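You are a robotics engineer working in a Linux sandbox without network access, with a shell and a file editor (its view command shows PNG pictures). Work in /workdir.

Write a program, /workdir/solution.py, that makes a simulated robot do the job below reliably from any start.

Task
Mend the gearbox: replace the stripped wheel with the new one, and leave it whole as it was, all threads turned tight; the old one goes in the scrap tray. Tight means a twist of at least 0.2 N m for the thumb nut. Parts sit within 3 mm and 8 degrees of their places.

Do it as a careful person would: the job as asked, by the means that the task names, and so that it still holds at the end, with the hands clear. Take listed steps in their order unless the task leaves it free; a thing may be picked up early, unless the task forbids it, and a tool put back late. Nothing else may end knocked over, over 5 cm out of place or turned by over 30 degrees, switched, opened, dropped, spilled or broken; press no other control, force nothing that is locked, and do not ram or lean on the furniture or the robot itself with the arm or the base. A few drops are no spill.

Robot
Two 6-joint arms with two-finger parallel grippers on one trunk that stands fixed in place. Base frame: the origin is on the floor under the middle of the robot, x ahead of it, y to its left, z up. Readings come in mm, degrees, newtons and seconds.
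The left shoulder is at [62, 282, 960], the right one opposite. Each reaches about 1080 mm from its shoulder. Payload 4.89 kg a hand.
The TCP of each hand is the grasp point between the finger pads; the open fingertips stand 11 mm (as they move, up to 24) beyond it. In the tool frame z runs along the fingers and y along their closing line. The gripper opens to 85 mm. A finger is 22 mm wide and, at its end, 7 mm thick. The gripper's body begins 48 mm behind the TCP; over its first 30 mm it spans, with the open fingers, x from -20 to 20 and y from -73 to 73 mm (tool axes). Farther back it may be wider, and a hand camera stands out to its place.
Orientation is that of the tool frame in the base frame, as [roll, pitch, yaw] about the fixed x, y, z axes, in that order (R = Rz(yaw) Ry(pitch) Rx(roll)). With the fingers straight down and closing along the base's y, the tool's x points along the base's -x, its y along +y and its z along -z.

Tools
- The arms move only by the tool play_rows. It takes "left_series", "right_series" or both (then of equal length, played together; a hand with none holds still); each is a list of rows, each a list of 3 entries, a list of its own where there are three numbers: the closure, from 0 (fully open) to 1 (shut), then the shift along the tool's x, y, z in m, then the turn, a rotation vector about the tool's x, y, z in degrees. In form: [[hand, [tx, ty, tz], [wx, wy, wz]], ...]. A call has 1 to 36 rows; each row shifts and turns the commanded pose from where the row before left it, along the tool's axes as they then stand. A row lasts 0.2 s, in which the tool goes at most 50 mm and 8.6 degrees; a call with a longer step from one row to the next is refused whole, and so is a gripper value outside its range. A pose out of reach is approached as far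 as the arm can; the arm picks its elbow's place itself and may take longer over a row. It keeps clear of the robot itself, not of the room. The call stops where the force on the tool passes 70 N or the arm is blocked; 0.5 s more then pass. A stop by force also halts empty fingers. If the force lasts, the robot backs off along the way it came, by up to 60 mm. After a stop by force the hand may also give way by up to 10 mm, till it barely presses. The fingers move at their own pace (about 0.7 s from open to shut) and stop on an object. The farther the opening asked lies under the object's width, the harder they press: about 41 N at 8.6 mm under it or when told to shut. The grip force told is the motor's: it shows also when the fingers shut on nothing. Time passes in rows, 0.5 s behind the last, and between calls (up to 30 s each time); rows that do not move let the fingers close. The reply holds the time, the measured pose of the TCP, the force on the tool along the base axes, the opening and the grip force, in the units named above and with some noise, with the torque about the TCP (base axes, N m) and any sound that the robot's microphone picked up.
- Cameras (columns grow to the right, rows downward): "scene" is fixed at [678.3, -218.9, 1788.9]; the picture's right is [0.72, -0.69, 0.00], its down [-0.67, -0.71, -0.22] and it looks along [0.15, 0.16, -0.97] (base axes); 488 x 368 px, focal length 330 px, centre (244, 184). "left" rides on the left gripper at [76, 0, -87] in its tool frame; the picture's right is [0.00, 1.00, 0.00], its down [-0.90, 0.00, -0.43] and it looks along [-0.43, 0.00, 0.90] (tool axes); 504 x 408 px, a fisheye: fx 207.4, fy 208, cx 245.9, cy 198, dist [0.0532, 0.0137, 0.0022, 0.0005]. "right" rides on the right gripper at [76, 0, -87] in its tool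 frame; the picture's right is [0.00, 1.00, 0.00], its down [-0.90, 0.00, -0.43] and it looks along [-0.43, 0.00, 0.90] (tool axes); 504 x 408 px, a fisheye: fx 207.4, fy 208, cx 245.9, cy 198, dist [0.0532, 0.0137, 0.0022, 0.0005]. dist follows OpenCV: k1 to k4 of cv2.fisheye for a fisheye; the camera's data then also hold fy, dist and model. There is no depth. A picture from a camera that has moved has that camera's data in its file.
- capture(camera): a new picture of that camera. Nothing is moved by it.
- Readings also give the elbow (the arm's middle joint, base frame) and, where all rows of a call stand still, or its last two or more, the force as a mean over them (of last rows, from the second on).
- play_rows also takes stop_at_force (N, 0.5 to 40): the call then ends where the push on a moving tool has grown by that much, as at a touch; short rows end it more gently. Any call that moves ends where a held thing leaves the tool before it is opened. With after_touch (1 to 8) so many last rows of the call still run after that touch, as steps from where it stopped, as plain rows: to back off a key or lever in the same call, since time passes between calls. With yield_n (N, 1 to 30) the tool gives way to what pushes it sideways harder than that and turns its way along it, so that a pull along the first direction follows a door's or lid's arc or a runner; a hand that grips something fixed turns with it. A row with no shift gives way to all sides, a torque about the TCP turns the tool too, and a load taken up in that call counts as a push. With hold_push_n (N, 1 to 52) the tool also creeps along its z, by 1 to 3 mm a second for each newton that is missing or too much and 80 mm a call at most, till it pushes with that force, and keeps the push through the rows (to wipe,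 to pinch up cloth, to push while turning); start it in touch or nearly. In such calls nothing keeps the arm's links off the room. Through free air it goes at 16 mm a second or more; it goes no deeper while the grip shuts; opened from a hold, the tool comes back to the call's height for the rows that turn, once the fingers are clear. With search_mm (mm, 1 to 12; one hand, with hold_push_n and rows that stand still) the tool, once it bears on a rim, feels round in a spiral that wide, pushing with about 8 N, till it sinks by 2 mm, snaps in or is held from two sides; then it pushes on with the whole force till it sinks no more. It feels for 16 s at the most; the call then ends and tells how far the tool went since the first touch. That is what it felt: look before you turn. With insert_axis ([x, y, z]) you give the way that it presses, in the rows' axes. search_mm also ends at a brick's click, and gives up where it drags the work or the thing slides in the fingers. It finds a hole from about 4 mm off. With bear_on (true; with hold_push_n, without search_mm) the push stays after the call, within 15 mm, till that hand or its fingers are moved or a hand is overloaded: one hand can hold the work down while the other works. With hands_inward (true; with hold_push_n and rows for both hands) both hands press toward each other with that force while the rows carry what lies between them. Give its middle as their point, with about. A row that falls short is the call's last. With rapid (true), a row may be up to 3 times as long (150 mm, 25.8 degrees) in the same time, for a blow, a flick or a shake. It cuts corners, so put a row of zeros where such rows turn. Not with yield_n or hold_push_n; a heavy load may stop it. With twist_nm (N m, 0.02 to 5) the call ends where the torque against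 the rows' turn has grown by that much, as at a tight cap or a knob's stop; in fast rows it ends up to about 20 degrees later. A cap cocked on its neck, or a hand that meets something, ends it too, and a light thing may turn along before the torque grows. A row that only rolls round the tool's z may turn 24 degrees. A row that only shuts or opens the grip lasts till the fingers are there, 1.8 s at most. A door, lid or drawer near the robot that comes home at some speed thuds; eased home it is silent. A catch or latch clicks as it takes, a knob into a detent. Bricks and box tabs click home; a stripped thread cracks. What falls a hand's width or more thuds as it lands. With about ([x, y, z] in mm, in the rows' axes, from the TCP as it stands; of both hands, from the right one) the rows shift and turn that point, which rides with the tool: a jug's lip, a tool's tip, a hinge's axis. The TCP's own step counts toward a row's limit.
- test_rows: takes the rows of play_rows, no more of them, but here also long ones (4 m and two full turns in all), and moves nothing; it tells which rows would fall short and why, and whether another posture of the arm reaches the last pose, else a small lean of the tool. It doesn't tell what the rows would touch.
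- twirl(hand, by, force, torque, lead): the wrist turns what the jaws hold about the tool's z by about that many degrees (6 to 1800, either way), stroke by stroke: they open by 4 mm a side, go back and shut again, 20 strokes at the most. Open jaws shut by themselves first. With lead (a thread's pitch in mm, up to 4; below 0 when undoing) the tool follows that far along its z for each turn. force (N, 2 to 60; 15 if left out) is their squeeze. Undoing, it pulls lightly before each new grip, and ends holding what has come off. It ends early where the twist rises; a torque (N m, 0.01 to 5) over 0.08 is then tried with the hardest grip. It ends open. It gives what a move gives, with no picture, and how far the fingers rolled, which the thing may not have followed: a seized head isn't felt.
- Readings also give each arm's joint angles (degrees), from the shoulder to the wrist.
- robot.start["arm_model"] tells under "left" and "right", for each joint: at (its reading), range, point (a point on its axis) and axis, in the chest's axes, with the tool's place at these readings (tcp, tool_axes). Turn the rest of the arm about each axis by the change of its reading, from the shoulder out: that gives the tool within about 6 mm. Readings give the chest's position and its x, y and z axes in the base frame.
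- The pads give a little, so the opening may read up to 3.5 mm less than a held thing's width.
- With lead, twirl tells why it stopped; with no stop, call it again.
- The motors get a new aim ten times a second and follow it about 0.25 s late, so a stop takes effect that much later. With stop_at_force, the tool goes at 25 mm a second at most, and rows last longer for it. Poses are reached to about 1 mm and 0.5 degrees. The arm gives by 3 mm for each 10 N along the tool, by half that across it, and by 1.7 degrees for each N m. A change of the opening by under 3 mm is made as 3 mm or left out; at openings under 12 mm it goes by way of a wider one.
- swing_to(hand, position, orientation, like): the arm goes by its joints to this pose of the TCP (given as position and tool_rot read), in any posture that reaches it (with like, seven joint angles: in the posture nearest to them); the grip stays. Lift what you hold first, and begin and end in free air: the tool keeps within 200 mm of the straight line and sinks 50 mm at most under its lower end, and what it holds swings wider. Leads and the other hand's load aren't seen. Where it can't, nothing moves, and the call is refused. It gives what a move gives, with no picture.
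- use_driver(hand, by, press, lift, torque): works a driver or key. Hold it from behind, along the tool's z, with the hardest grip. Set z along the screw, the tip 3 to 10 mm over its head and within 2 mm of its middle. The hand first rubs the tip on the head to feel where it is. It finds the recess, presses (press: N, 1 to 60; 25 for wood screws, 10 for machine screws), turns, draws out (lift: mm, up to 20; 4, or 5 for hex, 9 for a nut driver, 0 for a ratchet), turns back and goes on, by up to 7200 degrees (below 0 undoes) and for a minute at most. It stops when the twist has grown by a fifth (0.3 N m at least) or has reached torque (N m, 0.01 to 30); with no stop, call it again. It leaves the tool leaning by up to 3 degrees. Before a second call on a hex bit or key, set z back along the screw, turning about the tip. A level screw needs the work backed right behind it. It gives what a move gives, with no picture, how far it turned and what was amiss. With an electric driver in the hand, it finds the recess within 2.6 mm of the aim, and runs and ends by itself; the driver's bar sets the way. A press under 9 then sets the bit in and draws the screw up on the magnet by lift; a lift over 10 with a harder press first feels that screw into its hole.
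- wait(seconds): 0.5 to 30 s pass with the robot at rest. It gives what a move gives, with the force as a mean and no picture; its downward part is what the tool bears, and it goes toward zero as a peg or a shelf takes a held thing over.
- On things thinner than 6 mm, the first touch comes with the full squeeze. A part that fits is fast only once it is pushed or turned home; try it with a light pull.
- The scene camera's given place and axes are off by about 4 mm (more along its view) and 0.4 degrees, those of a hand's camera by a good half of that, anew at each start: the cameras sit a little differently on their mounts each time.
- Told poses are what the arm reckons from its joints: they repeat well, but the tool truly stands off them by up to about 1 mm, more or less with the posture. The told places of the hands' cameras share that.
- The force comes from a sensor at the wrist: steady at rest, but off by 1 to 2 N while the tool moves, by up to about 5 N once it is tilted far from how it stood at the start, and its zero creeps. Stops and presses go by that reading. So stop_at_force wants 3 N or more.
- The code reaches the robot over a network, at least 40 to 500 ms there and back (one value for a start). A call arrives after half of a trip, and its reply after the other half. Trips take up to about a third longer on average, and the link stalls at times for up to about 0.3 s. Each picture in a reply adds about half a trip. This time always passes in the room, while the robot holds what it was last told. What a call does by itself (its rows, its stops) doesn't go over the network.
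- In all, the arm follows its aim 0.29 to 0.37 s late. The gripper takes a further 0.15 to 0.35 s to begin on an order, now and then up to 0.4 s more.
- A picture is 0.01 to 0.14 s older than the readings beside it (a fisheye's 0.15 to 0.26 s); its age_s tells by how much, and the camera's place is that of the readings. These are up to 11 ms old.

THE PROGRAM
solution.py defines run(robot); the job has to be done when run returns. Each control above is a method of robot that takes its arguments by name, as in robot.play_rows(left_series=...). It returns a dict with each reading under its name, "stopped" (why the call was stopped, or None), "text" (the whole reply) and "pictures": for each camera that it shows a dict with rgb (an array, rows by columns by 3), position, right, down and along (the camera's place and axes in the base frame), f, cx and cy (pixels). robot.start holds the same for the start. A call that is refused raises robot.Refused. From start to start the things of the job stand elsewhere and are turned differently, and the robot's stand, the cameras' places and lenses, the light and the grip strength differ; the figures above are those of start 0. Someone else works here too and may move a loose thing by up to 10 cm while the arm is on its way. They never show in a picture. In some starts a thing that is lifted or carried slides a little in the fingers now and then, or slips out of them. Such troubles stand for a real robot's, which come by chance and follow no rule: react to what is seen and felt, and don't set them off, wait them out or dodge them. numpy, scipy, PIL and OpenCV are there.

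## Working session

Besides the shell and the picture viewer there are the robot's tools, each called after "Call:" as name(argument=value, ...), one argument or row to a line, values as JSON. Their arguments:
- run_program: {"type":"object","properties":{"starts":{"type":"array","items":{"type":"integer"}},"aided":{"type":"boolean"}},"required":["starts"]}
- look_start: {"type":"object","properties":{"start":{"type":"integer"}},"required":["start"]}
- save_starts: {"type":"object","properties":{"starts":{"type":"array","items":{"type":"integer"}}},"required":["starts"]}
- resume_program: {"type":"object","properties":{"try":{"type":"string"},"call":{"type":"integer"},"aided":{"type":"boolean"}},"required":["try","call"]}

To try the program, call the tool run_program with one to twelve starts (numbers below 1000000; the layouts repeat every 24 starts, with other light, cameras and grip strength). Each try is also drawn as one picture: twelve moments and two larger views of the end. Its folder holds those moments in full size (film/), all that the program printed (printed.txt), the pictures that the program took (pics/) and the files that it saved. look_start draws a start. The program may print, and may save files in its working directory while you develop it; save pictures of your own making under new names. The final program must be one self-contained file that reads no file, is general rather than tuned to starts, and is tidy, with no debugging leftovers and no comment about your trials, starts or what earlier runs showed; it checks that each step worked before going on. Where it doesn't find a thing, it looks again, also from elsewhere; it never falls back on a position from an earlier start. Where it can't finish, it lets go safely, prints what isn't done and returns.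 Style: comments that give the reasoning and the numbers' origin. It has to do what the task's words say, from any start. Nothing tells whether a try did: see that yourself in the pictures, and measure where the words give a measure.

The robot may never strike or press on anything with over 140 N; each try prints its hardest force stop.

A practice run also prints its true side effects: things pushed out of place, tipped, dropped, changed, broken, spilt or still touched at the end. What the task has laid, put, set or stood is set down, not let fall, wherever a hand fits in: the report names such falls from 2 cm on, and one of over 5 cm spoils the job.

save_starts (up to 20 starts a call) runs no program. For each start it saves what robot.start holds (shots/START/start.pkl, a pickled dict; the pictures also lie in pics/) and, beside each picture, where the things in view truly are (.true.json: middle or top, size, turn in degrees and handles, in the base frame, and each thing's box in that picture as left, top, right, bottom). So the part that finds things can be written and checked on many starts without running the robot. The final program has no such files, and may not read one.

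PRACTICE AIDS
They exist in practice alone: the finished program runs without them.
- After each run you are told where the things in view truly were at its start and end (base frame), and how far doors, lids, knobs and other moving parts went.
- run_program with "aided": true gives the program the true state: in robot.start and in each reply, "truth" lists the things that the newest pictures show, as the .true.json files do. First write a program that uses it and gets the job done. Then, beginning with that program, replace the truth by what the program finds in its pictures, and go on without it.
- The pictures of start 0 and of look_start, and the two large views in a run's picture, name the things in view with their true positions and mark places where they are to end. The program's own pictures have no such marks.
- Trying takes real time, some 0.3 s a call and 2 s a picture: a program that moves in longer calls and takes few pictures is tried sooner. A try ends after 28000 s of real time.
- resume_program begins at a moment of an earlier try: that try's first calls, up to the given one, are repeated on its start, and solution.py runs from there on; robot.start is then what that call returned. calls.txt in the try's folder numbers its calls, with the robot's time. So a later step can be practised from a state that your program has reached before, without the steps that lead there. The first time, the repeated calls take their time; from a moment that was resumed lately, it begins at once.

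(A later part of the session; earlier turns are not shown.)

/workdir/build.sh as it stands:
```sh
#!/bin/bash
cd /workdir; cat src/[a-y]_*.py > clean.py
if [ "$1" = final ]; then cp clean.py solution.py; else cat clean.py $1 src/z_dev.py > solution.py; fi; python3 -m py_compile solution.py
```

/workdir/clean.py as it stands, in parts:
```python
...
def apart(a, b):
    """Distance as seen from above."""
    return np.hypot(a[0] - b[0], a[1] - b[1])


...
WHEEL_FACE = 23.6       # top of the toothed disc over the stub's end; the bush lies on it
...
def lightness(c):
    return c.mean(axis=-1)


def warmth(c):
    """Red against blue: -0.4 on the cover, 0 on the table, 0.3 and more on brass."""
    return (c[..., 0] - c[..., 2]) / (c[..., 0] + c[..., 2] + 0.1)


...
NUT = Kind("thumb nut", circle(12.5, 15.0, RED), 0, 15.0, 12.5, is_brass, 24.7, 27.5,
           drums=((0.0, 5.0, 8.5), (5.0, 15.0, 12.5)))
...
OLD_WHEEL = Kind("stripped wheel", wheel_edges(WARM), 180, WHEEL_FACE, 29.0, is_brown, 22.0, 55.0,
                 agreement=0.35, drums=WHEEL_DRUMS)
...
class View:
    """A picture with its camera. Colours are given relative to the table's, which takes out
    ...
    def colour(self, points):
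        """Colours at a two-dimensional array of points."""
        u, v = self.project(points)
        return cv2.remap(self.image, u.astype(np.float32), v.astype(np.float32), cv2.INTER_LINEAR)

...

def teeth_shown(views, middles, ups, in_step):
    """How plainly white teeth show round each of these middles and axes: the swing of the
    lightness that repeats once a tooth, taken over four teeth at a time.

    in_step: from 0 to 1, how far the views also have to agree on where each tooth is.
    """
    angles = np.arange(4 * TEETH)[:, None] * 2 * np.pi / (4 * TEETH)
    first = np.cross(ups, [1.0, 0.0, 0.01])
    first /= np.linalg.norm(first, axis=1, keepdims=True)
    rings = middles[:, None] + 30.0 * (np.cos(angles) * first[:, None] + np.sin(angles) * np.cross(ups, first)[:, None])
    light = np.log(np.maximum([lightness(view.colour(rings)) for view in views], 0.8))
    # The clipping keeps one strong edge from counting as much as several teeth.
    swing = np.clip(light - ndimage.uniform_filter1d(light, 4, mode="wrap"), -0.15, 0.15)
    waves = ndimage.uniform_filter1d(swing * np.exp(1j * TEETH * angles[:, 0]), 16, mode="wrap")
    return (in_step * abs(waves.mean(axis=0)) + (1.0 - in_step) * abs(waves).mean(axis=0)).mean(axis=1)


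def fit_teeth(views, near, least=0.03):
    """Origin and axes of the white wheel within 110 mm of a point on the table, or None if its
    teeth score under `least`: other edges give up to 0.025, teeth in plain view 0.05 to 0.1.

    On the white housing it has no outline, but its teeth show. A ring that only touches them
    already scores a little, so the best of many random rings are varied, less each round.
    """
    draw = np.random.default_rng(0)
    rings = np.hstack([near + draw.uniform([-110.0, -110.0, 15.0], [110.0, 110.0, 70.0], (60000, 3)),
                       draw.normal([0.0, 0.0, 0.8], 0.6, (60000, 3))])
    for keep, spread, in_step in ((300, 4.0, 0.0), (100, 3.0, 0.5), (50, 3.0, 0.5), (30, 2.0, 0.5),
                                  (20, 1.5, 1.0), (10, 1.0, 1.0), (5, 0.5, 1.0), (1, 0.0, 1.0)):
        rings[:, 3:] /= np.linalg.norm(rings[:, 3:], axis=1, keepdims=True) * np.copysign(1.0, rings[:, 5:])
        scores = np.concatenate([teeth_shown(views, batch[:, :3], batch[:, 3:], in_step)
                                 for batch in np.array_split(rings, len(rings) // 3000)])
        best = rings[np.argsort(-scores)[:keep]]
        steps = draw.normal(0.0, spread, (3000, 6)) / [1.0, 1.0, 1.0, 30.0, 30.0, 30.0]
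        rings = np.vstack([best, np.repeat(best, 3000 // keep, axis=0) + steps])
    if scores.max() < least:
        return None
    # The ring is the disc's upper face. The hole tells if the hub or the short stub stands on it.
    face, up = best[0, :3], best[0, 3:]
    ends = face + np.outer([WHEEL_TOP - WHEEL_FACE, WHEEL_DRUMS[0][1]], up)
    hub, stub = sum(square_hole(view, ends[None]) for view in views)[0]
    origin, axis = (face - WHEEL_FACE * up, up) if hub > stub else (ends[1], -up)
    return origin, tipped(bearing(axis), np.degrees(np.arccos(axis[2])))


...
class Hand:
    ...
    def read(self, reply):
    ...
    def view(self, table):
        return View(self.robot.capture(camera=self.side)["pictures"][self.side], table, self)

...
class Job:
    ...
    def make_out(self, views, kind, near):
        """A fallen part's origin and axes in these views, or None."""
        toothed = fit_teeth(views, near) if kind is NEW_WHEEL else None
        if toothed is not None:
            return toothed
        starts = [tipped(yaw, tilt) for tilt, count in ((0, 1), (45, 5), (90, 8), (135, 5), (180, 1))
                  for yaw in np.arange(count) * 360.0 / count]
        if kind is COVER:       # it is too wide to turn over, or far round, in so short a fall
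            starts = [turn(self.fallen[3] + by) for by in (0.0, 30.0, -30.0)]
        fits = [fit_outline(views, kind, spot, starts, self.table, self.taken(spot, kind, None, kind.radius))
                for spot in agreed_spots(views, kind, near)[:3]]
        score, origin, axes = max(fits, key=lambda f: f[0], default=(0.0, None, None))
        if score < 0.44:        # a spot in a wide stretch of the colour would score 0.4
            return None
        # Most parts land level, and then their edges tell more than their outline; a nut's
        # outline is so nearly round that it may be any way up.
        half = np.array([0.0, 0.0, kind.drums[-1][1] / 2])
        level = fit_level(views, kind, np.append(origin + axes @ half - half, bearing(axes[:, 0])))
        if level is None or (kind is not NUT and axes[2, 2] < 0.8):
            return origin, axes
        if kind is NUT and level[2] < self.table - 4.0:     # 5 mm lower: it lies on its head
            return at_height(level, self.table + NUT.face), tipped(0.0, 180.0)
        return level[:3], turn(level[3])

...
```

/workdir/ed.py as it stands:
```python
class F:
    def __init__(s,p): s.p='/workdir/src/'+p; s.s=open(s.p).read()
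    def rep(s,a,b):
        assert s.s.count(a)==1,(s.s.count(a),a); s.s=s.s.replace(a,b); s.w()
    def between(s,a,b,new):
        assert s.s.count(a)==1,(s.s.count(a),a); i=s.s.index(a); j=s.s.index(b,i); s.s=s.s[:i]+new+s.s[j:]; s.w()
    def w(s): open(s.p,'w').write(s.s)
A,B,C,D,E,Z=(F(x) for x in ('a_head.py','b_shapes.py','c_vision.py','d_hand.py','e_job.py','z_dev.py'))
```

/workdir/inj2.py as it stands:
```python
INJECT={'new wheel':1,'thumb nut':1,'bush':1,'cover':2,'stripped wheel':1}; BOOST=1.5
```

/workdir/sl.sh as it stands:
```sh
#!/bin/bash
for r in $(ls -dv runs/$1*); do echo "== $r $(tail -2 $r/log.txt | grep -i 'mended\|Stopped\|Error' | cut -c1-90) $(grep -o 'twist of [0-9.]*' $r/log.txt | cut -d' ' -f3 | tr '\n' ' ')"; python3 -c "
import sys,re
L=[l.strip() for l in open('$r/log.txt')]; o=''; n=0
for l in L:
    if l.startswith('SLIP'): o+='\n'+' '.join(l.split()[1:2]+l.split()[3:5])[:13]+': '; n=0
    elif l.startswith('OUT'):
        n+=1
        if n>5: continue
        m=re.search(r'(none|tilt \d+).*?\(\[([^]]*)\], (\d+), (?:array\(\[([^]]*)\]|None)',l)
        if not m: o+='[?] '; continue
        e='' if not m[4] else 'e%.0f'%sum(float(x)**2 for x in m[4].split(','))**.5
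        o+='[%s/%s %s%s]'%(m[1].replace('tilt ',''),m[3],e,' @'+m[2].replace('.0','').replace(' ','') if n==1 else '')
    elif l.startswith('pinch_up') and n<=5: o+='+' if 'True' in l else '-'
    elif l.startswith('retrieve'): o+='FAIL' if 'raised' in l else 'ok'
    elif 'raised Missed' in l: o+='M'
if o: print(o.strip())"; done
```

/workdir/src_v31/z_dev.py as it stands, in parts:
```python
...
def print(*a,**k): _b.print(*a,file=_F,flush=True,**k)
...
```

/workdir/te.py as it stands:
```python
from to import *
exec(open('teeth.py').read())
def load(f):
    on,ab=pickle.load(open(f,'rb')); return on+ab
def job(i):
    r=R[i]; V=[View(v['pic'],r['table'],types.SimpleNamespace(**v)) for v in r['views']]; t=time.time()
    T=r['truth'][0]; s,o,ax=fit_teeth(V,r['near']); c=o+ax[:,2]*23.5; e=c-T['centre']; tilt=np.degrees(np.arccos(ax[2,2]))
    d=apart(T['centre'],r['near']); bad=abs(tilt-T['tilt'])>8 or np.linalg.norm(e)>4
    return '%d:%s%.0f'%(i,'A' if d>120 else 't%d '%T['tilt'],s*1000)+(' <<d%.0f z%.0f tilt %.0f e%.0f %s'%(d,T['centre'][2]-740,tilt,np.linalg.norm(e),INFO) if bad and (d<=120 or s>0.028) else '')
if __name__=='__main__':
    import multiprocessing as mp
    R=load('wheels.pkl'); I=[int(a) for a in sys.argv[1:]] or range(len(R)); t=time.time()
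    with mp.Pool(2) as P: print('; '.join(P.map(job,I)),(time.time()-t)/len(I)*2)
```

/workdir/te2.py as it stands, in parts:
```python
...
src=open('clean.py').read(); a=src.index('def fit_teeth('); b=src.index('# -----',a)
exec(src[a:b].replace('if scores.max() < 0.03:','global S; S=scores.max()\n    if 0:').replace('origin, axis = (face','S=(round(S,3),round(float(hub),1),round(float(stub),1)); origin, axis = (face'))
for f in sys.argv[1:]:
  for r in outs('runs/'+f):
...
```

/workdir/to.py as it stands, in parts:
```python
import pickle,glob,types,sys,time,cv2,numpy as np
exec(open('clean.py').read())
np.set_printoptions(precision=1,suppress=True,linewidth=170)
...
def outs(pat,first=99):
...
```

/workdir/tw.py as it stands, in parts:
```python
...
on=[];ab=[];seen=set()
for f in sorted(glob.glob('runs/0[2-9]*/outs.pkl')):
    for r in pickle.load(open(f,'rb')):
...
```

Call:
run_program(
  starts=[0,5,8,11,14,18],
  aided=true,
)

```text
start 0: the program ran to its end; ended at 1759 s after 939 calls; force stops 0; side effects: none; picture: runs/032_start0/film.png
truly, at the start (base frame, mm): gear housing middle [841.0, 78.0, 765.0], turned -33.0 degrees; worm shaft middle [880.0, 84.0, 758.0], turned -33.0 degrees; new wheel middle [888.0, 280.0, 763.0], turned -167.0 degrees; gear cover middle [841.0, 78.0, 781.0], turned -33.0 degrees; thumb nut middle [777.0, 61.0, 784.0], turned -33.0 degrees; thumb nut middle [851.0, 12.0, 784.0], turned -33.0 degrees; thumb nut middle [868.0, 119.0, 784.0], turned -33.0 degrees; stripped wheel middle [834.0, 66.0, 766.0], turned -33.0 degrees; scrap tray top [702.0, -194.0, 744.0], turned -96.0 degrees; scrap tray middle [702.0, -194.0, 755.0], turned -96.0 degrees
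truly, at the end (base frame, mm): gear housing middle [843.0, 80.0, 765.0], turned -34.0 degrees; worm shaft middle [882.0, 86.0, 758.0], turned -34.0 degrees; new wheel middle [836.0, 68.0, 766.0], turned -33.0 degrees; bronze bush middle [835.0, 68.0, 777.0], turned 79.0 degrees; gear cover middle [843.0, 80.0, 781.0], turned -34.0 degrees; thumb nut middle [779.0, 63.0, 784.0], turned 179.0 degrees; thumb nut middle [852.0, 14.0, 784.0], turned 132.0 degrees; thumb nut middle [870.0, 121.0, 784.0], turned 120.0 degrees; stripped wheel middle [703.0, -195.0, 767.0], turned -33.0 degrees; scrap tray top [702.0, -194.0, 744.0], turned -96.0 degrees; scrap tray middle [702.0, -194.0, 755.0], turned -96.0 degrees

start 5: the program ran to its end; ended at 1637 s after 834 calls; force stops 0; side effects: none; picture: runs/032_start5/film.png
truly, at the start (base frame, mm): gear housing middle [867.0, -52.0, 765.0], turned -83.0 degrees; worm shaft middle [897.0, -78.0, 758.0], turned -83.0 degrees; new wheel middle [870.0, 159.0, 763.0], turned 177.0 degrees; gear cover middle [867.0, -52.0, 781.0], turned -83.0 degrees; thumb nut middle [813.0, -14.0, 784.0], turned -83.0 degrees; thumb nut middle [824.0, -102.0, 784.0], turned -83.0 degrees; thumb nut middle [916.0, -46.0, 784.0], turned -83.0 degrees; stripped wheel middle [854.0, -54.0, 766.0], turned -83.0 degrees; scrap tray top [870.0, -267.0, 744.0], turned -103.0 degrees; scrap tray middle [870.0, -267.0, 755.0], turned -103.0 degrees
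truly, at the end (base frame, mm): gear housing middle [871.0, -54.0, 765.0], turned -83.0 degrees; worm shaft middle [901.0, -80.0, 758.0], turned -83.0 degrees; new wheel middle [857.0, -56.0, 766.0], turned 97.0 degrees; gear cover middle [871.0, -54.0, 781.0], turned -83.0 degrees; thumb nut middle [816.0, -17.0, 784.0], turned 164.0 degrees; thumb nut middle [827.0, -104.0, 784.0], turned 29.0 degrees; thumb nut middle [920.0, -48.0, 784.0], turned 25.0 degrees; stripped wheel middle [870.0, -267.0, 767.0], turned -98.0 degrees; scrap tray top [870.0, -267.0, 744.0], turned -103.0 degrees

start 8: the program ran to its end; ended at 2176 s after 1213 calls; force stops 0; side effects: none; picture: runs/032_start8/film.png
truly, at the start (base frame, mm): gear housing middle [854.0, -17.0, 765.0], turned -145.0 degrees; worm shaft middle [845.0, -55.0, 758.0], turned -145.0 degrees; new wheel middle [764.0, 138.0, 763.0], turned -101.0 degrees; bronze bush middle [846.0, -6.0, 777.0], turned -145.0 degrees; gear cover middle [854.0, -17.0, 781.0], turned -145.0 degrees; thumb nut middle [861.0, 49.0, 784.0], turned -145.0 degrees; thumb nut middle [789.0, -2.0, 784.0], turned -145.0 degrees; thumb nut middle [883.0, -57.0, 784.0], turned -145.0 degrees; stripped wheel middle [846.0, -6.0, 766.0], turned -145.0 degrees; scrap tray top [908.0, -246.0, 744.0], turned -71.0 degrees
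truly, at the end (base frame, mm): gear housing middle [852.0, -21.0, 765.0], turned -145.0 degrees; worm shaft middle [843.0, -60.0, 758.0], turned -145.0 degrees; new wheel middle [844.0, -10.0, 766.0], turned -145.0 degrees; bronze bush middle [845.0, -10.0, 777.0], turned 170.0 degrees; gear cover middle [852.0, -21.0, 781.0], turned -145.0 degrees; thumb nut middle [860.0, 45.0, 784.0], turned 102.0 degrees; thumb nut middle [788.0, -5.0, 784.0], turned -57.0 degrees; thumb nut middle [880.0, -61.0, 784.0], turned 38.0 degrees; stripped wheel middle [907.0, -247.0, 767.0], turned 60.0 degrees; scrap tray top [908.0, -246.0, 744.0], turned -71.0 degrees

start 11: the program ran to its end; ended at 1672 s after 894 calls; force stops 0; side effects: none; picture: runs/032_start11/film.png
truly, at the start (base frame, mm): gear housing middle [832.0, 6.0, 765.0], turned -33.0 degrees; worm shaft middle [871.0, 12.0, 758.0], turned -33.0 degrees; new wheel middle [849.0, 168.0, 763.0], turned 63.0 degrees; bronze bush middle [825.0, -5.0, 777.0], turned -33.0 degrees; gear cover middle [832.0, 6.0, 781.0], turned -33.0 degrees; thumb nut middle [768.0, -12.0, 784.0], turned -33.0 degrees; thumb nut middle [842.0, -59.0, 784.0], turned -33.0 degrees; thumb nut middle [859.0, 48.0, 784.0], turned -33.0 degrees; stripped wheel middle [825.0, -5.0, 766.0], turned -33.0 degrees; scrap tray top [824.0, -194.0, 744.0], turned -67.0 degrees; scrap tray middle [824.0, -194.0, 755.0], turned -67.0 degrees
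truly, at the end (base frame, mm): gear housing middle [830.0, 3.0, 765.0], turned -33.0 degrees; worm shaft middle [869.0, 9.0, 758.0], turned -33.0 degrees; new wheel middle [823.0, -8.0, 766.0], turned 148.0 degrees; bronze bush middle [823.0, -9.0, 777.0], turned 74.0 degrees; gear cover middle [831.0, 3.0, 781.0], turned -32.0 degrees; thumb nut middle [766.0, -15.0, 784.0], turned 47.0 degrees; thumb nut middle [840.0, -62.0, 784.0], turned -12.0 degrees; thumb nut middle [857.0, 45.0, 784.0], turned 134.0 degrees; stripped wheel middle [823.0, -192.0, 767.0], turned -137.0 degrees; scrap tray top [824.0, -194.0, 744.0], turned -67.0 degrees

start 14: the program ran to its end; ended at 1782 s after 1006 calls; force stops 0; side effects: none; picture: runs/032_start14/film.png
truly, at the start (base frame, mm): gear housing middle [798.0, 62.0, 765.0], turned -98.0 degrees; worm shaft middle [820.0, 29.0, 758.0], turned -98.0 degrees; new wheel middle [908.0, 180.0, 763.0], turned -75.0 degrees; bronze bush middle [784.0, 64.0, 777.0], turned -98.0 degrees; gear cover middle [798.0, 62.0, 781.0], turned -98.0 degrees; thumb nut middle [755.0, 112.0, 784.0], turned -98.0 degrees; thumb nut middle [743.0, 25.0, 784.0], turned -98.0 degrees; thumb nut middle [847.0, 55.0, 784.0], turned -98.0 degrees; stripped wheel middle [784.0, 64.0, 766.0], turned -98.0 degrees; scrap tray top [747.0, -177.0, 744.0], turned -90.0 degrees; scrap tray middle [747.0, -177.0, 755.0], turned -90.0 degrees
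truly, at the end (base frame, mm): gear housing middle [798.0, 61.0, 765.0], turned -99.0 degrees; worm shaft middle [819.0, 27.0, 758.0], turned -99.0 degrees; new wheel middle [785.0, 63.0, 766.0], turned -100.0 degrees; bronze bush middle [785.0, 63.0, 777.0], turned -173.0 degrees; gear cover middle [799.0, 60.0, 781.0], turned -99.0 degrees; thumb nut middle [756.0, 112.0, 784.0], turned -129.0 degrees; thumb nut middle [742.0, 25.0, 784.0], turned 45.0 degrees; thumb nut middle [847.0, 53.0, 784.0], turned 39.0 degrees; stripped wheel middle [746.0, -176.0, 767.0], turned 128.0 degrees; scrap tray top [747.0, -177.0, 744.0], turned -90.0 degrees

start 18: the program ran to its end; ended at 1813 s after 906 calls; force stops 0; side effects: none; picture: runs/032_start18/film.png
truly, at the start (base frame, mm): gear housing middle [746.0, 66.0, 765.0], turned -100.0 degrees; worm shaft middle [767.0, 33.0, 758.0], turned -100.0 degrees; new wheel middle [790.0, 199.0, 763.0], turned 45.0 degrees; bronze bush middle [733.0, 69.0, 777.0], turned -100.0 degrees; gear cover middle [746.0, 66.0, 781.0], turned -100.0 degrees; thumb nut middle [705.0, 118.0, 784.0], turned -100.0 degrees; thumb nut middle [690.0, 31.0, 784.0], turned -100.0 degrees; thumb nut middle [795.0, 58.0, 784.0], turned -100.0 degrees; stripped wheel middle [733.0, 69.0, 766.0], turned -100.0 degrees; scrap tray top [876.0, -164.0, 744.0], turned -108.0 degrees
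truly, at the end (base frame, mm): gear housing middle [745.0, 69.0, 765.0], turned -100.0 degrees; worm shaft middle [766.0, 35.0, 758.0], turned -100.0 degrees; new wheel middle [732.0, 72.0, 766.0], turned 80.0 degrees; bronze bush middle [732.0, 71.0, 777.0], turned -94.0 degrees; gear cover middle [746.0, 69.0, 781.0], turned -100.0 degrees; thumb nut middle [704.0, 121.0, 784.0], turned -133.0 degrees; thumb nut middle [689.0, 35.0, 784.0], turned 121.0 degrees; thumb nut middle [794.0, 60.0, 784.0], turned 34.0 degrees; stripped wheel middle [876.0, -163.0, 767.0], turned -34.0 degrees; scrap tray top [876.0, -164.0, 744.0], turned -108.0 degrees
```

```bash
cd /workdir && ./sl.sh 032
```

```text
== runs/032_start0 The gearbox is mended. 0.35 0.32 0.36 
154 thumb nut: [180/180 e1 @763,86,747][180/180 e1]+[92/90 e1]+[0/0 e1]ok
554 bush l: [167/0 e1 @836,68,777]+[174/0 e2]ok
677 new wheel: [39/40 e2 @836,65,778][39/40 e2]+[1/0 e0]ok
814 bush l: [177/0 e2 @854,17,782]+[175/0 e2]ok
932 cover l: [19/20 e4 @793,138,775][19/20 e5]+[0/0 e1]ok
1030 cover l: [0/0 e1 @843,79,781]+[0/0 e1]ok
1144 thumb nu: [0/0 e1 @873,87,784][0/0 e1]+[0/0 e1]ok
== runs/032_start5 The gearbox is mended. 0.33 0.35 0.30 
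180 thumb nut: [0/0 e2 @769,-17,790]ok
639 new wheel: [0/0 e1 @813,49,763][1/0 e2]ok
767 cover r: [16/19 e1 @828,51,767][17/19 e3]+[0/0 e2]ok
904 thumb nut: [180/180 e1 @795,-222,747][180/180 e1]+[92/90 e1]+[0/0 e2]ok
== runs/032_start8 The gearbox is mended. 0.34 0.32 0.38 
169 thumb nut: [0/0 e1 @831,33,790]ok
539 stripped : [48/133 e13 @1021,124,763][137/133 e7]-[135/133 e6]+[134/133 e5]+[85/90 e5]+
824 stripped : FAIL[161/90 e19 @1015,158,771][95/90 e4]+[19/0 e4]okM
1031 bush r: [91/90 e1 @816,0,781]+[none/180 ][0/180 e2][0/180 e1]ok
1191 cover r: [0/0 e1 @824,-31,781]+[0/0 e2]ok
1273 cover r: [0/0 e0 @824,-31,781]+[0/0 e1]ok
1531 thumb nu: [0/0 e2 @844,17,785]+[0/0 e1]ok
== runs/032_start11 The gearbox is mended. 0.33 0.35 0.32 
280 thumb nut: [0/0 e0 @826,-50,790]ok
497 bush l: [161/0 e1 @808,4,777]+[0/0 e1]ok
578 stripped : [27/0 e5 @809,4,766]+[0/0 e1]ok
709 new wheel: [35/34 e1 @835,113,770][34/34 e1]+[1/0 e1]ok
838 bush l: [178/180 e1 @911,106,750][0/180 e1]ok
984 thumb nut: [180/180 e1 @765,-97,747][180/180 e1]+[89/90 e1]+[0/0 e2]ok
== runs/032_start14 The gearbox is mended. 0.32 0.29 0.33 
141 thumb nut: [0/0 e1 @755,112,790]ok
440 cover l: [0/0 e1 @798,61,781]+[0/0 e1]ok
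511 bush l: [2/0 e2 @791,108,782][179/0 e2]+[174/0 e2]ok
608 stripped : [148/0 e3 @785,63,766]-[34/0 e6]+[0/0 e1]ok
760 new wheel: [18/0 e2 @981,-43,764][1/0 e2]ok
920 bush l: [5/180 e2 @867,376,750][5/180 e2]ok
995 cover l: [0/0 e1 @796,62,781]+[0/0 e1]ok
1072 cover l: [0/0 e1 @796,63,781]+[0/0 e1]ok
1176 thumb nu: [180/180 e1 @896,30,747]+[180/180 e0]+[0/0 e1]ok
== runs/032_start18 The gearbox is mended. 0.36 0.31 0.32 
159 thumb nut: [0/0 e1 @705,118,790]ok
521 bush l: [0/0 e1 @734,67,777]+[177/0 e0]ok
619 stripped : [149/0 e4 @734,67,766]-[150/0 e3]-[152/0 e4]-[152/0 e4]-[152/0 e4]+ok
886 new wheel: [132/130 e2 @719,70,770]+[1/0 e1]ok
1013 bush l: [0/0 e1 @796,40,782][177/0 e1]+[0/0 e1]ok
1142 cover l: [0/0 e2 @720,320,750]ok
1323 thumb nu: [0/0 e1 @703,35,784]+[0/0 e1]ok
```

```bash
cd /workdir && cat > te3.py <<'EOF'
from to import *
import multiprocessing as mp
R=[];seen=set()
for f in sorted(glob.glob('runs/0[2-9]*/outs.pkl')):
    for r in pickle.load(open(f,'rb')):
        if r['kind']!='stripped wheel' or not r['truth'] or 'box' not in r or len(r['views'])<2: continue
        k=(tuple(np.round(np.array(r['truth'][0]['centre'])/8)),r['truth'][0]['tilt']//4,tuple(np.round(r['near'][:2]/40)))
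        if k not in seen: seen.add(k); R.append(r)
src=open('clean.py').read(); a=src.index('def teeth_shown('); b=src.index('# -----',a)
exec(src[a:b].replace('if scores.max() < least:','global S; S=scores.max()\n    if 0:').replace('for view in views], 0.8))','for view in views], 0.25))'))
def job(i):
    r=R[i]; V=[View(v['pic'],r['table'],types.SimpleNamespace(**v)) for v in r['views']]; T=r['truth'][0]
    o,ax=fit_teeth(V,r['near']); up=ax[:,2]*np.sign(ax[2,2]); face=o+ax[:,2]*(WHEEL_FACE if ax[2,2]>0 else 9)
    c=face-up*(0.1 if T['tilt']<90 else 14.5); t=np.degrees(np.arccos(up[2])); tt=min(T['tilt'],180-T['tilt'])
    return '%d: d%.0f z%.0f t%d s%.0f dt%.0f e%.0f'%(i,apart(T['centre'],r['near']),T['centre'][2]-740,T['tilt'],S*1000,t-tt,np.linalg.norm(c-T['centre']))
with mp.Pool(2) as P: print('; '.join(P.map(job,range(len(R)))))
EOF
OMP_NUM_THREADS=1 python3 te3.py; grep -A14 "SLIP 619" runs/032_start18/log.txt | grep "fit\|OUT" | cut -c1-130
```

```text
0: d1 z26 t0 s60 dt1 e2; 1: d68 z23 t180 s44 dt2 e2; 2: d95 z23 t180 s51 dt2 e1; 3: d88 z23 t180 s49 dt1 e2; 4: d142 z23 t180 s27 dt1 e7; 5: d8 z23 t180 s51 dt1 e1; 6: d615 z23 t180 s20 dt35 e574; 7: d165 z23 t180 s15 dt39 e13; 8: d961 z23 t180 s13 dt81 e910; 9: d900 z23 t180 s12 dt61 e914; 10: d481 z23 t180 s23 dt69 e577; 11: d873 z23 t180 s12 dt48 e922; 12: d517 z23 t180 s22 dt89 e597; 13: d69 z38 t40 s37 dt-0 e2; 14: d17 z38 t40 s39 dt-3 e2; 15: d17 z23 t0 s55 dt0 e1; 16: d79 z37 t92 s18 dt-4 e2; 17: d19 z37 t92 s24 dt-42 e2; 18: d0 z23 t0 s51 dt1 e1; 19: d1 z27 t0 s35 dt2 e2; 20: d2 z24 t0 s55 dt1 e1; 21: d0 z26 t0 s60 dt1 e1; 22: d1 z24 t0 s61 dt1 e1; 23: d85 z29 t0 s70 dt1 e112; 24: d0 z29 t0 s62 dt1 e112; 25: d0 z24 t0 s69 dt1 e1; 26: d1 z26 t0 s45 dt1 e1; 27: d5 z23 t0 s62 dt1 e1; 28: d1 z26 t0 s37 dt1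 e2; 29: d1 z23 t0 s51 dt1 e1; 30: d1 z26 t0 s51 dt1 e1; 31: d10 z26 t0 s56 dt1 e1; 32: d12 z26 t0 s57 dt1 e1; 33: d10 z26 t0 s56 dt1 e1; 34: d20 z23 t0 s72 dt1 e115; 35: d225 z23 t133 s21 dt21 e258; 36: d8 z23 t133 s43 dt-1 e8; 37: d29 z23 t133 s41 dt-3 e8; 38: d4 z23 t133 s36 dt-2 e5; 39: d14 z31 t90 s50 dt-83 e136; 40: d4 z23 t0 s49 dt8 e129; 41: d13 z23 t0 s32 dt1 e5; 42: d123 z31 t90 s50 dt-82 e254; 43: d20 z31 t90 s27 dt-7 e13; 44: d2 z23 t0 s36 dt3 e8
   fit638 #302 stripped wheel [734.14  65.04 740.32 -30.71] q0.51 err [ 0.14 -1.96] dz -1.7 yaw 69.3 tilt 0
   fit638 #302 stripped wheel [734.15  66.43 740.32 -30.24] q0.45 err [ 0.15 -0.57] dz -1.7 yaw 69.8 tilt 0
   fit638 #302 stripped wheel [733.24  66.6  740.32 -30.6 ] q0.33 err [-0.76 -0.4 ] dz -1.7 yaw 69.4 tilt 0
   fit638 #302 stripped wheel [733.56  66.57 740.32 -30.56] q0.82 err [-0.44 -0.43] dz -1.7 yaw 69.4 tilt 0
   fit638 #302 stripped wheel [734.03  65.68 741.13 -30.78] q0.53 err [ 0.03 -1.32] dz -0.9 yaw 69.2 tilt 0
   fit638 #302 stripped wheel [733.65  66.62 741.13 -30.74] q0.45 err [-0.35 -0.38] dz -0.9 yaw 69.3 tilt 0
   fit638 #302 stripped wheel [732.9   66.25 741.13 -30.57] q0.36 err [-1.1  -0.75] dz -0.9 yaw 69.4 tilt 0
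   fit638 #302 stripped wheel [733.57  66.58 741.13 -30.57] q0.82 err [-0.43 -0.42] dz -0.9 yaw 69.4 tilt 0
   fit638 #302 stripped wheel [734.02  65.8  741.24 -30.84] q0.54 err [ 0.02 -1.2 ] dz -0.8 yaw 69.2 tilt 0
   fit638 #302 stripped wheel [733.79  66.48 741.24 -31.64] q0.45 err [-0.21 -0.52] dz -0.8 yaw 68.4 tilt 0
   fit638 #302 stripped wheel [733.11  66.84 741.24 -30.97] q0.34 err [-0.89 -0.16] dz -0.8 yaw 69.0 tilt 0
   fit638 #302 stripped wheel [733.54  66.57 741.24 -30.53] q0.82 err [-0.46 -0.43] dz -0.8 yaw 69.5 tilt 0
```

```bash
cd /workdir && sed "s/0.25))'/0.8))'/; s/return '%d: d%.0f z%.0f t%d s%.0f dt%.0f e%.0f'%.*/return '%.0f'%(S*1000) if np.linalg.norm(c-T['centre'])<8 else '-'/" te3.py > te4.py; OMP_NUM_THREADS=1 python3 te4.py
```

```text
35; 31; 33; 27; -; 35; -; -; -; -; -; -; -; -; 20; 47; 18; 22; 41; 25; -; 30; 44; -; -; 38; -; 52; -; 44; 28; 29; 29; 29; -; -; -; -; -; -; -; -; -; -; -
```

```bash
cd /workdir && python3 - <<'EOF'
from ed import *
C.rep('''    light = np.log(np.maximum([lightness(view.colour(rings)) for view in views], 0.8))
''','''    colours = np.array([view.colour(rings) for view in views])
    light = np.log(np.maximum(lightness(colours), 0.8) ** (warmth(colours) < 0.14))     # not the brown wheel's
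''')
E.rep('''        if level is None or (kind is not NUT and axes[2, 2] < 0.8):
            return origin, axes
''','''        if level is None:
            return origin, axes
        right_way_up = kind is OLD_WHEEL and level[2] < self.table + 10.0      # else its face is 14 mm higher
        if kind is not NUT and axes[2, 2] < 0.8 and not right_way_up:
            return origin, axes
''')
EOF
./build.sh inj2.py;  OMP_NUM_THREADS=1 python3 te4.py; cat > teeth.py <<'EOF'
src=open('clean.py').read(); a=src.index('def fit_teeth('); b=src.index('# -----',a)
exec(src[a:b].replace('if scores.max() < least:','global INFO; INFO=0\n    if 0:').replace('return origin, tipped','return scores.max(), origin, tipped'))
EOF
OMP_NUM_THREADS=1 python3 te.py
```

```text
-; -; 20; 18; -; -; -; -; -; -; -; -; -; -; -; 21; -; -; -; -; -; -; -; -; -; -; -; -; -; -; -; -; -; -; -; -; -; -; -; -; -; -; -; -; -
0:t0 69; 1:t0 70; 2:t0 75; 3:t0 71; 4:t136 50; 5:t136 49; 6:t137 44; 7:t0 80; 8:t0 73; 9:t133 64; 10:t0 89; 11:t0 82; 12:t0 90; 13:t20 83; 14:t0 85; 15:t133 29; 16:t133 33 <<d88 z23 tilt 142 e2 0; 17:t133 40; 18:t133 20 <<d92 z23 tilt 93 e161 0; 19:t133 32; 20:t0 87; 21:t0 78; 22:t0 83; 23:t0 81; 24:t0 82; 25:t133 70; 26:t133 78; 27:t133 79; 28:t133 55; 29:t0 94; 30:t0 47 <<d33 z23 tilt 2 e6 0; 31:t41 50; 32:t0 85; 33:t34 71; 34:t34 65; 35:t0 95; 36:t0 101; 37:t133 79; 38:t133 80; 39:t90 30; 40:t0 92; 41:t0 96; 42:t0 93; 43:A20; 44:A21; 45:A23; 46:A14; 47:A14; 48:A15; 49:A15; 50:A19; 51:A20; 52:A16; 53:A18; 54:A19; 55:A18; 56:A20; 57:A22; 58:A22; 59:A21; 60:A21; 61:A19; 62:A20; 63:A21; 64:A38 <<d123 z23 tilt 3 e8 0; 65:A22; 66:A23; 67:A22; 68:A63; 69:A19 3.09134259223938
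```

```bash
cd /workdir && ./build.sh && python3 lint.py | tail -3; rm -rf src_v32; cp -r src src_v32; grep -c INJECT= solution.py
```

```text
no attr set()
never used set()
long []
0
```

Call:
run_program(
  starts=[100,101,102,103,104,105,106,107,108,109],
)

```text
start 100: the program ran to its end; ended at 1380 s after 587 calls; force stops 0; side effects: none; picture: runs/033_start100/film.png
truly, at the start (base frame, mm): gear housing middle [746.0, 26.0, 765.0], turned -138.0 degrees; worm shaft middle [742.0, -14.0, 758.0], turned -138.0 degrees; new wheel middle [932.0, 128.0, 763.0], turned 50.0 degrees; bronze bush middle [737.0, 36.0, 777.0], turned -138.0 degrees; gear cover middle [746.0, 26.0, 781.0], turned -138.0 degrees; thumb nut middle [746.0, 92.0, 784.0], turned -138.0 degrees; thumb nut middle [680.0, 33.0, 784.0], turned -138.0 degrees; thumb nut middle [779.0, -11.0, 784.0], turned -138.0 degrees; stripped wheel middle [737.0, 36.0, 766.0], turned -138.0 degrees; scrap tray top [952.0, -248.0, 744.0], turned -124.0 degrees; scrap tray middle [952.0, -248.0, 755.0], turned -124.0 degrees
truly, at the end (base frame, mm): gear housing middle [744.0, 26.0, 765.0], turned -140.0 degrees; worm shaft middle [738.0, -14.0, 758.0], turned -140.0 degrees; new wheel middle [735.0, 36.0, 766.0], turned 41.0 degrees; bronze bush middle [735.0, 36.0, 777.0], turned -140.0 degrees; gear cover middle [744.0, 26.0, 781.0], turned -140.0 degrees; thumb nut middle [746.0, 92.0, 784.0], turned -5.0 degrees; thumb nut middle [678.0, 36.0, 784.0], turned -17.0 degrees; thumb nut middle [776.0, -12.0, 784.0], turned -23.0 degrees; stripped wheel middle [952.0, -248.0, 767.0], turned -138.0 degrees; scrap tray top [952.0, -248.0, 744.0], turned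 -124.0 degrees

start 101: the program ran to its end; ended at 1233 s after 645 calls; force stops 0; side effects: none; picture: runs/033_start101/film.png
truly, at the start (base frame, mm): gear housing middle [867.0, -52.0, 765.0], turned -83.0 degrees; worm shaft middle [897.0, -78.0, 758.0], turned -83.0 degrees; new wheel middle [870.0, 159.0, 763.0], turned 177.0 degrees; bronze bush middle [854.0, -54.0, 777.0], turned -83.0 degrees; gear cover middle [867.0, -52.0, 781.0], turned -83.0 degrees; thumb nut middle [813.0, -14.0, 784.0], turned -83.0 degrees; thumb nut middle [824.0, -102.0, 784.0], turned -83.0 degrees; thumb nut middle [916.0, -46.0, 784.0], turned -83.0 degrees; stripped wheel middle [854.0, -54.0, 766.0], turned -83.0 degrees; scrap tray top [870.0, -267.0, 744.0], turned -103.0 degrees; scrap tray middle [870.0, -267.0, 755.0], turned -103.0 degrees
truly, at the end (base frame, mm): gear housing middle [868.0, -53.0, 765.0], turned -83.0 degrees; worm shaft middle [898.0, -79.0, 758.0], turned -83.0 degrees; new wheel middle [855.0, -55.0, 766.0], turned 97.0 degrees; bronze bush middle [855.0, -55.0, 777.0], turned -109.0 degrees; gear cover middle [868.0, -53.0, 781.0], turned -83.0 degrees; thumb nut middle [813.0, -16.0, 784.0], turned 29.0 degrees; thumb nut middle [824.0, -103.0, 784.0], turned 28.0 degrees; thumb nut middle [917.0, -47.0, 784.0], turned 27.0 degrees; stripped wheel middle [870.0, -267.0, 767.0], turned -96.0 degrees; scrap tray top [870.0, -267.0, 744.0], turned -103.0 degrees

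start 102: the program ran to its end; ended at 1359 s after 642 calls; force stops 0; side effects: none; picture: runs/033_start102/film.png
truly, at the start (base frame, mm): gear housing middle [846.0, -46.0, 765.0], turned -24.0 degrees; worm shaft middle [884.0, -34.0, 758.0], turned -24.0 degrees; new wheel middle [924.0, 155.0, 763.0], turned 99.0 degrees; bronze bush middle [841.0, -58.0, 777.0], turned -24.0 degrees; gear cover middle [846.0, -46.0, 781.0], turned -24.0 degrees; thumb nut middle [786.0, -73.0, 784.0], turned -24.0 degrees; thumb nut middle [866.0, -109.0, 784.0], turned -24.0 degrees; thumb nut middle [866.0, -1.0, 784.0], turned -24.0 degrees; stripped wheel middle [841.0, -58.0, 766.0], turned -24.0 degrees; scrap tray top [719.0, -342.0, 744.0], turned -71.0 degrees; scrap tray middle [719.0, -342.0, 755.0], turned -71.0 degrees
truly, at the end (base frame, mm): gear housing middle [835.0, -48.0, 765.0], turned -24.0 degrees; worm shaft middle [872.0, -36.0, 758.0], turned -24.0 degrees; new wheel middle [829.0, -61.0, 766.0], turned 157.0 degrees; bronze bush middle [829.0, -61.0, 777.0], turned -45.0 degrees; gear cover middle [835.0, -48.0, 781.0], turned -24.0 degrees; thumb nut middle [774.0, -75.0, 784.0], turned 60.0 degrees; thumb nut middle [854.0, -111.0, 784.0], turned 66.0 degrees; thumb nut middle [855.0, -3.0, 784.0], turned 59.0 degrees; stripped wheel middle [719.0, -342.0, 767.0], turned -44.0 degrees; scrap tray top [719.0, -342.0, 744.0], turned -71.0 degrees; scrap tray middle [719.0, -342.0, 755.0], turned -71.0 degrees

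start 103: the program ran to its end; ended at 1189 s after 575 calls; force stops 0; side effects: none; picture: runs/033_start103/film.png
truly, at the start (base frame, mm): gear housing middle [775.0, -55.0, 765.0], turned -30.0 degrees; worm shaft middle [814.0, -47.0, 758.0], turned -30.0 degrees; new wheel middle [953.0, -59.0, 763.0], turned 168.0 degrees; bronze bush middle [769.0, -67.0, 777.0], turned -30.0 degrees; gear cover middle [775.0, -55.0, 781.0], turned -30.0 degrees; thumb nut middle [712.0, -76.0, 784.0], turned -30.0 degrees; thumb nut middle [788.0, -120.0, 784.0], turned -30.0 degrees; thumb nut middle [800.0, -12.0, 784.0], turned -30.0 degrees; stripped wheel middle [769.0, -67.0, 766.0], turned -30.0 degrees; scrap tray top [851.0, -246.0, 744.0], turned -96.0 degrees; scrap tray middle [851.0, -246.0, 755.0], turned -96.0 degrees
truly, at the end (base frame, mm): gear housing middle [775.0, -55.0, 765.0], turned -31.0 degrees; worm shaft middle [814.0, -47.0, 758.0], turned -31.0 degrees; new wheel middle [768.0, -66.0, 766.0], turned 150.0 degrees; bronze bush middle [769.0, -66.0, 777.0], turned -40.0 degrees; gear cover middle [775.0, -54.0, 781.0], turned -31.0 degrees; thumb nut middle [712.0, -74.0, 784.0], turned 91.0 degrees; thumb nut middle [787.0, -120.0, 784.0], turned 92.0 degrees; thumb nut middle [800.0, -12.0, 784.0], turned 76.0 degrees; stripped wheel middle [852.0, -246.0, 767.0], turned -32.0 degrees; scrap tray top [851.0, -246.0, 744.0], turned -96.0 degrees

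start 104: the program ran to its end; ended at 1227 s after 619 calls; force stops 0; side effects: none; picture: runs/033_start104/film.png
truly, at the start (base frame, mm): gear housing middle [854.0, -17.0, 765.0], turned -145.0 degrees; worm shaft middle [845.0, -55.0, 758.0], turned -145.0 degrees; new wheel middle [764.0, 138.0, 763.0], turned -101.0 degrees; bronze bush middle [846.0, -6.0, 777.0], turned -145.0 degrees; gear cover middle [854.0, -17.0, 781.0], turned -145.0 degrees; thumb nut middle [861.0, 49.0, 784.0], turned -145.0 degrees; thumb nut middle [789.0, -2.0, 784.0], turned -145.0 degrees; thumb nut middle [883.0, -57.0, 784.0], turned -145.0 degrees; stripped wheel middle [846.0, -6.0, 766.0], turned -145.0 degrees; scrap tray top [908.0, -246.0, 744.0], turned -71.0 degrees; scrap tray middle [908.0, -246.0, 755.0], turned -71.0 degrees
truly, at the end (base frame, mm): gear housing middle [853.0, -15.0, 765.0], turned -146.0 degrees; worm shaft middle [844.0, -54.0, 758.0], turned -146.0 degrees; new wheel middle [845.0, -5.0, 766.0], turned -146.0 degrees; bronze bush middle [846.0, -5.0, 777.0], turned 174.0 degrees; gear cover middle [853.0, -15.0, 781.0], turned -145.0 degrees; thumb nut middle [862.0, 50.0, 784.0], turned -65.0 degrees; thumb nut middle [789.0, 1.0, 784.0], turned -70.0 degrees; thumb nut middle [881.0, -56.0, 784.0], turned 42.0 degrees; stripped wheel middle [908.0, -247.0, 767.0], turned -161.0 degrees; scrap tray top [908.0, -246.0, 744.0], turned -71.0 degrees

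start 105: the program ran to its end; ended at 1515 s after 720 calls; force stops 0; side effects: none; picture: runs/033_start105/film.png
truly, at the start (base frame, mm): gear housing middle [800.0, 43.0, 765.0], turned -53.0 degrees; worm shaft middle [839.0, 35.0, 758.0], turned -53.0 degrees; new wheel middle [941.0, 171.0, 763.0], turned -23.0 degrees; bronze bush middle [789.0, 35.0, 777.0], turned -53.0 degrees; gear cover middle [800.0, 43.0, 781.0], turned -53.0 degrees; thumb nut middle [734.0, 48.0, 784.0], turned -53.0 degrees; thumb nut middle [787.0, -22.0, 784.0], turned -53.0 degrees; thumb nut middle [840.0, 72.0, 784.0], turned -53.0 degrees; stripped wheel middle [789.0, 35.0, 766.0], turned -53.0 degrees; scrap tray top [806.0, -149.0, 744.0], turned 6.0 degrees; scrap tray middle [806.0, -149.0, 755.0], turned 6.0 degrees
truly, at the end (base frame, mm): gear housing middle [800.0, 45.0, 765.0], turned -54.0 degrees; worm shaft middle [839.0, 37.0, 758.0], turned -54.0 degrees; new wheel middle [789.0, 37.0, 766.0], turned 126.0 degrees; bronze bush middle [790.0, 37.0, 777.0], turned -54.0 degrees; gear cover middle [801.0, 45.0, 781.0], turned -54.0 degrees; thumb nut middle [734.0, 51.0, 784.0], turned 73.0 degrees; thumb nut middle [786.0, -20.0, 784.0], turned 90.0 degrees; thumb nut middle [840.0, 74.0, 784.0], turned 86.0 degrees; stripped wheel middle [802.0, -147.0, 767.0], turned -65.0 degrees; scrap tray top [806.0, -149.0, 744.0], turned 6.0 degrees

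start 106: the program ran to its end; ended at 1177 s after 578 calls; force stops 0; side effects: none; picture: runs/033_start106/film.png
truly, at the start (base frame, mm): gear housing middle [764.0, 140.0, 765.0], turned -102.0 degrees; worm shaft middle [783.0, 106.0, 758.0], turned -102.0 degrees; new wheel middle [915.0, 73.0, 763.0], turned -150.0 degrees; bronze bush middle [751.0, 143.0, 777.0], turned -102.0 degrees; gear cover middle [764.0, 140.0, 781.0], turned -102.0 degrees; thumb nut middle [725.0, 194.0, 784.0], turned -102.0 degrees; thumb nut middle [706.0, 108.0, 784.0], turned -102.0 degrees; thumb nut middle [812.0, 130.0, 784.0], turned -102.0 degrees; stripped wheel middle [751.0, 143.0, 766.0], turned -102.0 degrees; scrap tray top [815.0, -159.0, 744.0], turned -96.0 degrees; scrap tray middle [815.0, -159.0, 755.0], turned -96.0 degrees
truly, at the end (base frame, mm): gear housing middle [763.0, 144.0, 765.0], turned -103.0 degrees; worm shaft middle [783.0, 109.0, 758.0], turned -103.0 degrees; new wheel middle [751.0, 147.0, 766.0], turned -103.0 degrees; bronze bush middle [751.0, 146.0, 777.0], turned -110.0 degrees; gear cover middle [764.0, 143.0, 781.0], turned -104.0 degrees; thumb nut middle [725.0, 198.0, 784.0], turned 16.0 degrees; thumb nut middle [705.0, 112.0, 784.0], turned 38.0 degrees; thumb nut middle [812.0, 132.0, 784.0], turned 21.0 degrees; stripped wheel middle [816.0, -158.0, 767.0], turned -123.0 degrees; scrap tray top [815.0, -159.0, 744.0], turned -96.0 degrees

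start 107: the program ran to its end; ended at 1354 s after 623 calls; force stops 0; side effects: none; picture: runs/033_start107/film.png
truly, at the start (base frame, mm): gear housing middle [832.0, 6.0, 765.0], turned -33.0 degrees; worm shaft middle [871.0, 12.0, 758.0], turned -33.0 degrees; new wheel middle [849.0, 168.0, 763.0], turned 63.0 degrees; bronze bush middle [825.0, -5.0, 777.0], turned -33.0 degrees; gear cover middle [832.0, 6.0, 781.0], turned -33.0 degrees; thumb nut middle [768.0, -12.0, 784.0], turned -33.0 degrees; thumb nut middle [842.0, -59.0, 784.0], turned -33.0 degrees; thumb nut middle [859.0, 48.0, 784.0], turned -33.0 degrees; stripped wheel middle [825.0, -5.0, 766.0], turned -33.0 degrees; scrap tray top [824.0, -194.0, 744.0], turned -67.0 degrees; scrap tray middle [824.0, -194.0, 755.0], turned -67.0 degrees
truly, at the end (base frame, mm): gear housing middle [831.0, 6.0, 765.0], turned -33.0 degrees; worm shaft middle [869.0, 12.0, 758.0], turned -33.0 degrees; new wheel middle [823.0, -6.0, 766.0], turned 147.0 degrees; bronze bush middle [823.0, -6.0, 777.0], turned -7.0 degrees; gear cover middle [831.0, 6.0, 781.0], turned -33.0 degrees; thumb nut middle [767.0, -12.0, 784.0], turned 144.0 degrees; thumb nut middle [841.0, -60.0, 784.0], turned 57.0 degrees; thumb nut middle [857.0, 47.0, 784.0], turned 134.0 degrees; stripped wheel middle [821.0, -196.0, 767.0], turned -47.0 degrees; scrap tray top [824.0, -194.0, 744.0], turned -67.0 degrees

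start 108: the program ran to its end; ended at 1179 s after 622 calls; force stops 0; side effects: none; picture: runs/033_start108/film.png
truly, at the start (base frame, mm): gear housing middle [783.0, 190.0, 765.0], turned -31.0 degrees; worm shaft middle [822.0, 198.0, 758.0], turned -31.0 degrees; new wheel middle [960.0, 43.0, 763.0], turned -15.0 degrees; bronze bush middle [776.0, 178.0, 777.0], turned -31.0 degrees; gear cover middle [783.0, 190.0, 781.0], turned -31.0 degrees; thumb nut middle [720.0, 170.0, 784.0], turned -31.0 degrees; thumb nut middle [795.0, 125.0, 784.0], turned -31.0 degrees; thumb nut middle [808.0, 232.0, 784.0], turned -31.0 degrees; stripped wheel middle [776.0, 178.0, 766.0], turned -31.0 degrees; scrap tray top [894.0, -185.0, 744.0], turned -62.0 degrees
truly, at the end (base frame, mm): gear housing middle [781.0, 187.0, 765.0], turned -31.0 degrees; worm shaft middle [820.0, 195.0, 758.0], turned -31.0 degrees; new wheel middle [774.0, 175.0, 766.0], turned -31.0 degrees; bronze bush middle [775.0, 175.0, 777.0], turned -31.0 degrees; gear cover middle [781.0, 186.0, 781.0], turned -30.0 degrees; thumb nut middle [718.0, 167.0, 784.0], turned 96.0 degrees; thumb nut middle [794.0, 122.0, 784.0], turned 112.0 degrees; thumb nut middle [807.0, 229.0, 784.0], turned 100.0 degrees; stripped wheel middle [895.0, -188.0, 767.0], turned -55.0 degrees; scrap tray top [894.0, -185.0, 744.0], turned -62.0 degrees

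start 109: the program ran to its end; ended at 1382 s after 661 calls; force stops 0; side effects: none; picture: runs/033_start109/film.png
truly, at the start (base frame, mm): gear housing middle [763.0, -2.0, 765.0], turned -117.0 degrees; worm shaft middle [773.0, -40.0, 758.0], turned -117.0 degrees; new wheel middle [831.0, 246.0, 763.0], turned -160.0 degrees; bronze bush middle [751.0, 4.0, 777.0], turned -117.0 degrees; gear cover middle [763.0, -2.0, 781.0], turned -117.0 degrees; thumb nut middle [739.0, 60.0, 784.0], turned -117.0 degrees; thumb nut middle [699.0, -19.0, 784.0], turned -117.0 degrees; thumb nut middle [807.0, -25.0, 784.0], turned -117.0 degrees; stripped wheel middle [751.0, 4.0, 766.0], turned -117.0 degrees; scrap tray top [897.0, -246.0, 744.0], turned -112.0 degrees
truly, at the end (base frame, mm): gear housing middle [762.0, -4.0, 765.0], turned -118.0 degrees; worm shaft middle [772.0, -43.0, 758.0], turned -118.0 degrees; new wheel middle [750.0, 2.0, 766.0], turned -118.0 degrees; bronze bush middle [751.0, 2.0, 777.0], turned -118.0 degrees; gear cover middle [763.0, -4.0, 781.0], turned -118.0 degrees; thumb nut middle [739.0, 58.0, 784.0], turned 16.0 degrees; thumb nut middle [698.0, -20.0, 784.0], turned 8.0 degrees; thumb nut middle [806.0, -27.0, 784.0], turned 0.0 degrees; stripped wheel middle [898.0, -246.0, 767.0], turned -7.0 degrees; scrap tray top [897.0, -246.0, 744.0], turned -112.0 degrees
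```

```bash
cd /workdir && ./sl.sh 033
```

```text
== runs/033_start100 The gearbox is mended. 0.30 0.34 0.33 
== runs/033_start101 The gearbox is mended. 0.30 0.33 0.32 
== runs/033_start102 The gearbox is mended. 0.37 0.32 0.32 
566 new wheel: [?] ok
== runs/033_start103 The gearbox is mended. 0.29 0.31 0.31 
== runs/033_start104 The gearbox is mended. 0.29 0.35 0.31 
== runs/033_start105 The gearbox is mended. 0.31 0.35 0.33 
451 cover l: [?] [?] +[?] ok
666 new wheel: [?] [?] +[?] ok
816 bush l: [?] [?] ok
== runs/033_start106 The gearbox is mended. 0.30 0.34 0.30 
M
== runs/033_start107 The gearbox is mended. 0.34 0.31 0.31 
665 cover l: [?] [?] ok
== runs/033_start108 The gearbox is mended. 0.33 0.34 0.32 
== runs/033_start109 The gearbox is mended. 0.31 0.32 0.40 
501 stripped : [?] +[?] [?] ok
```

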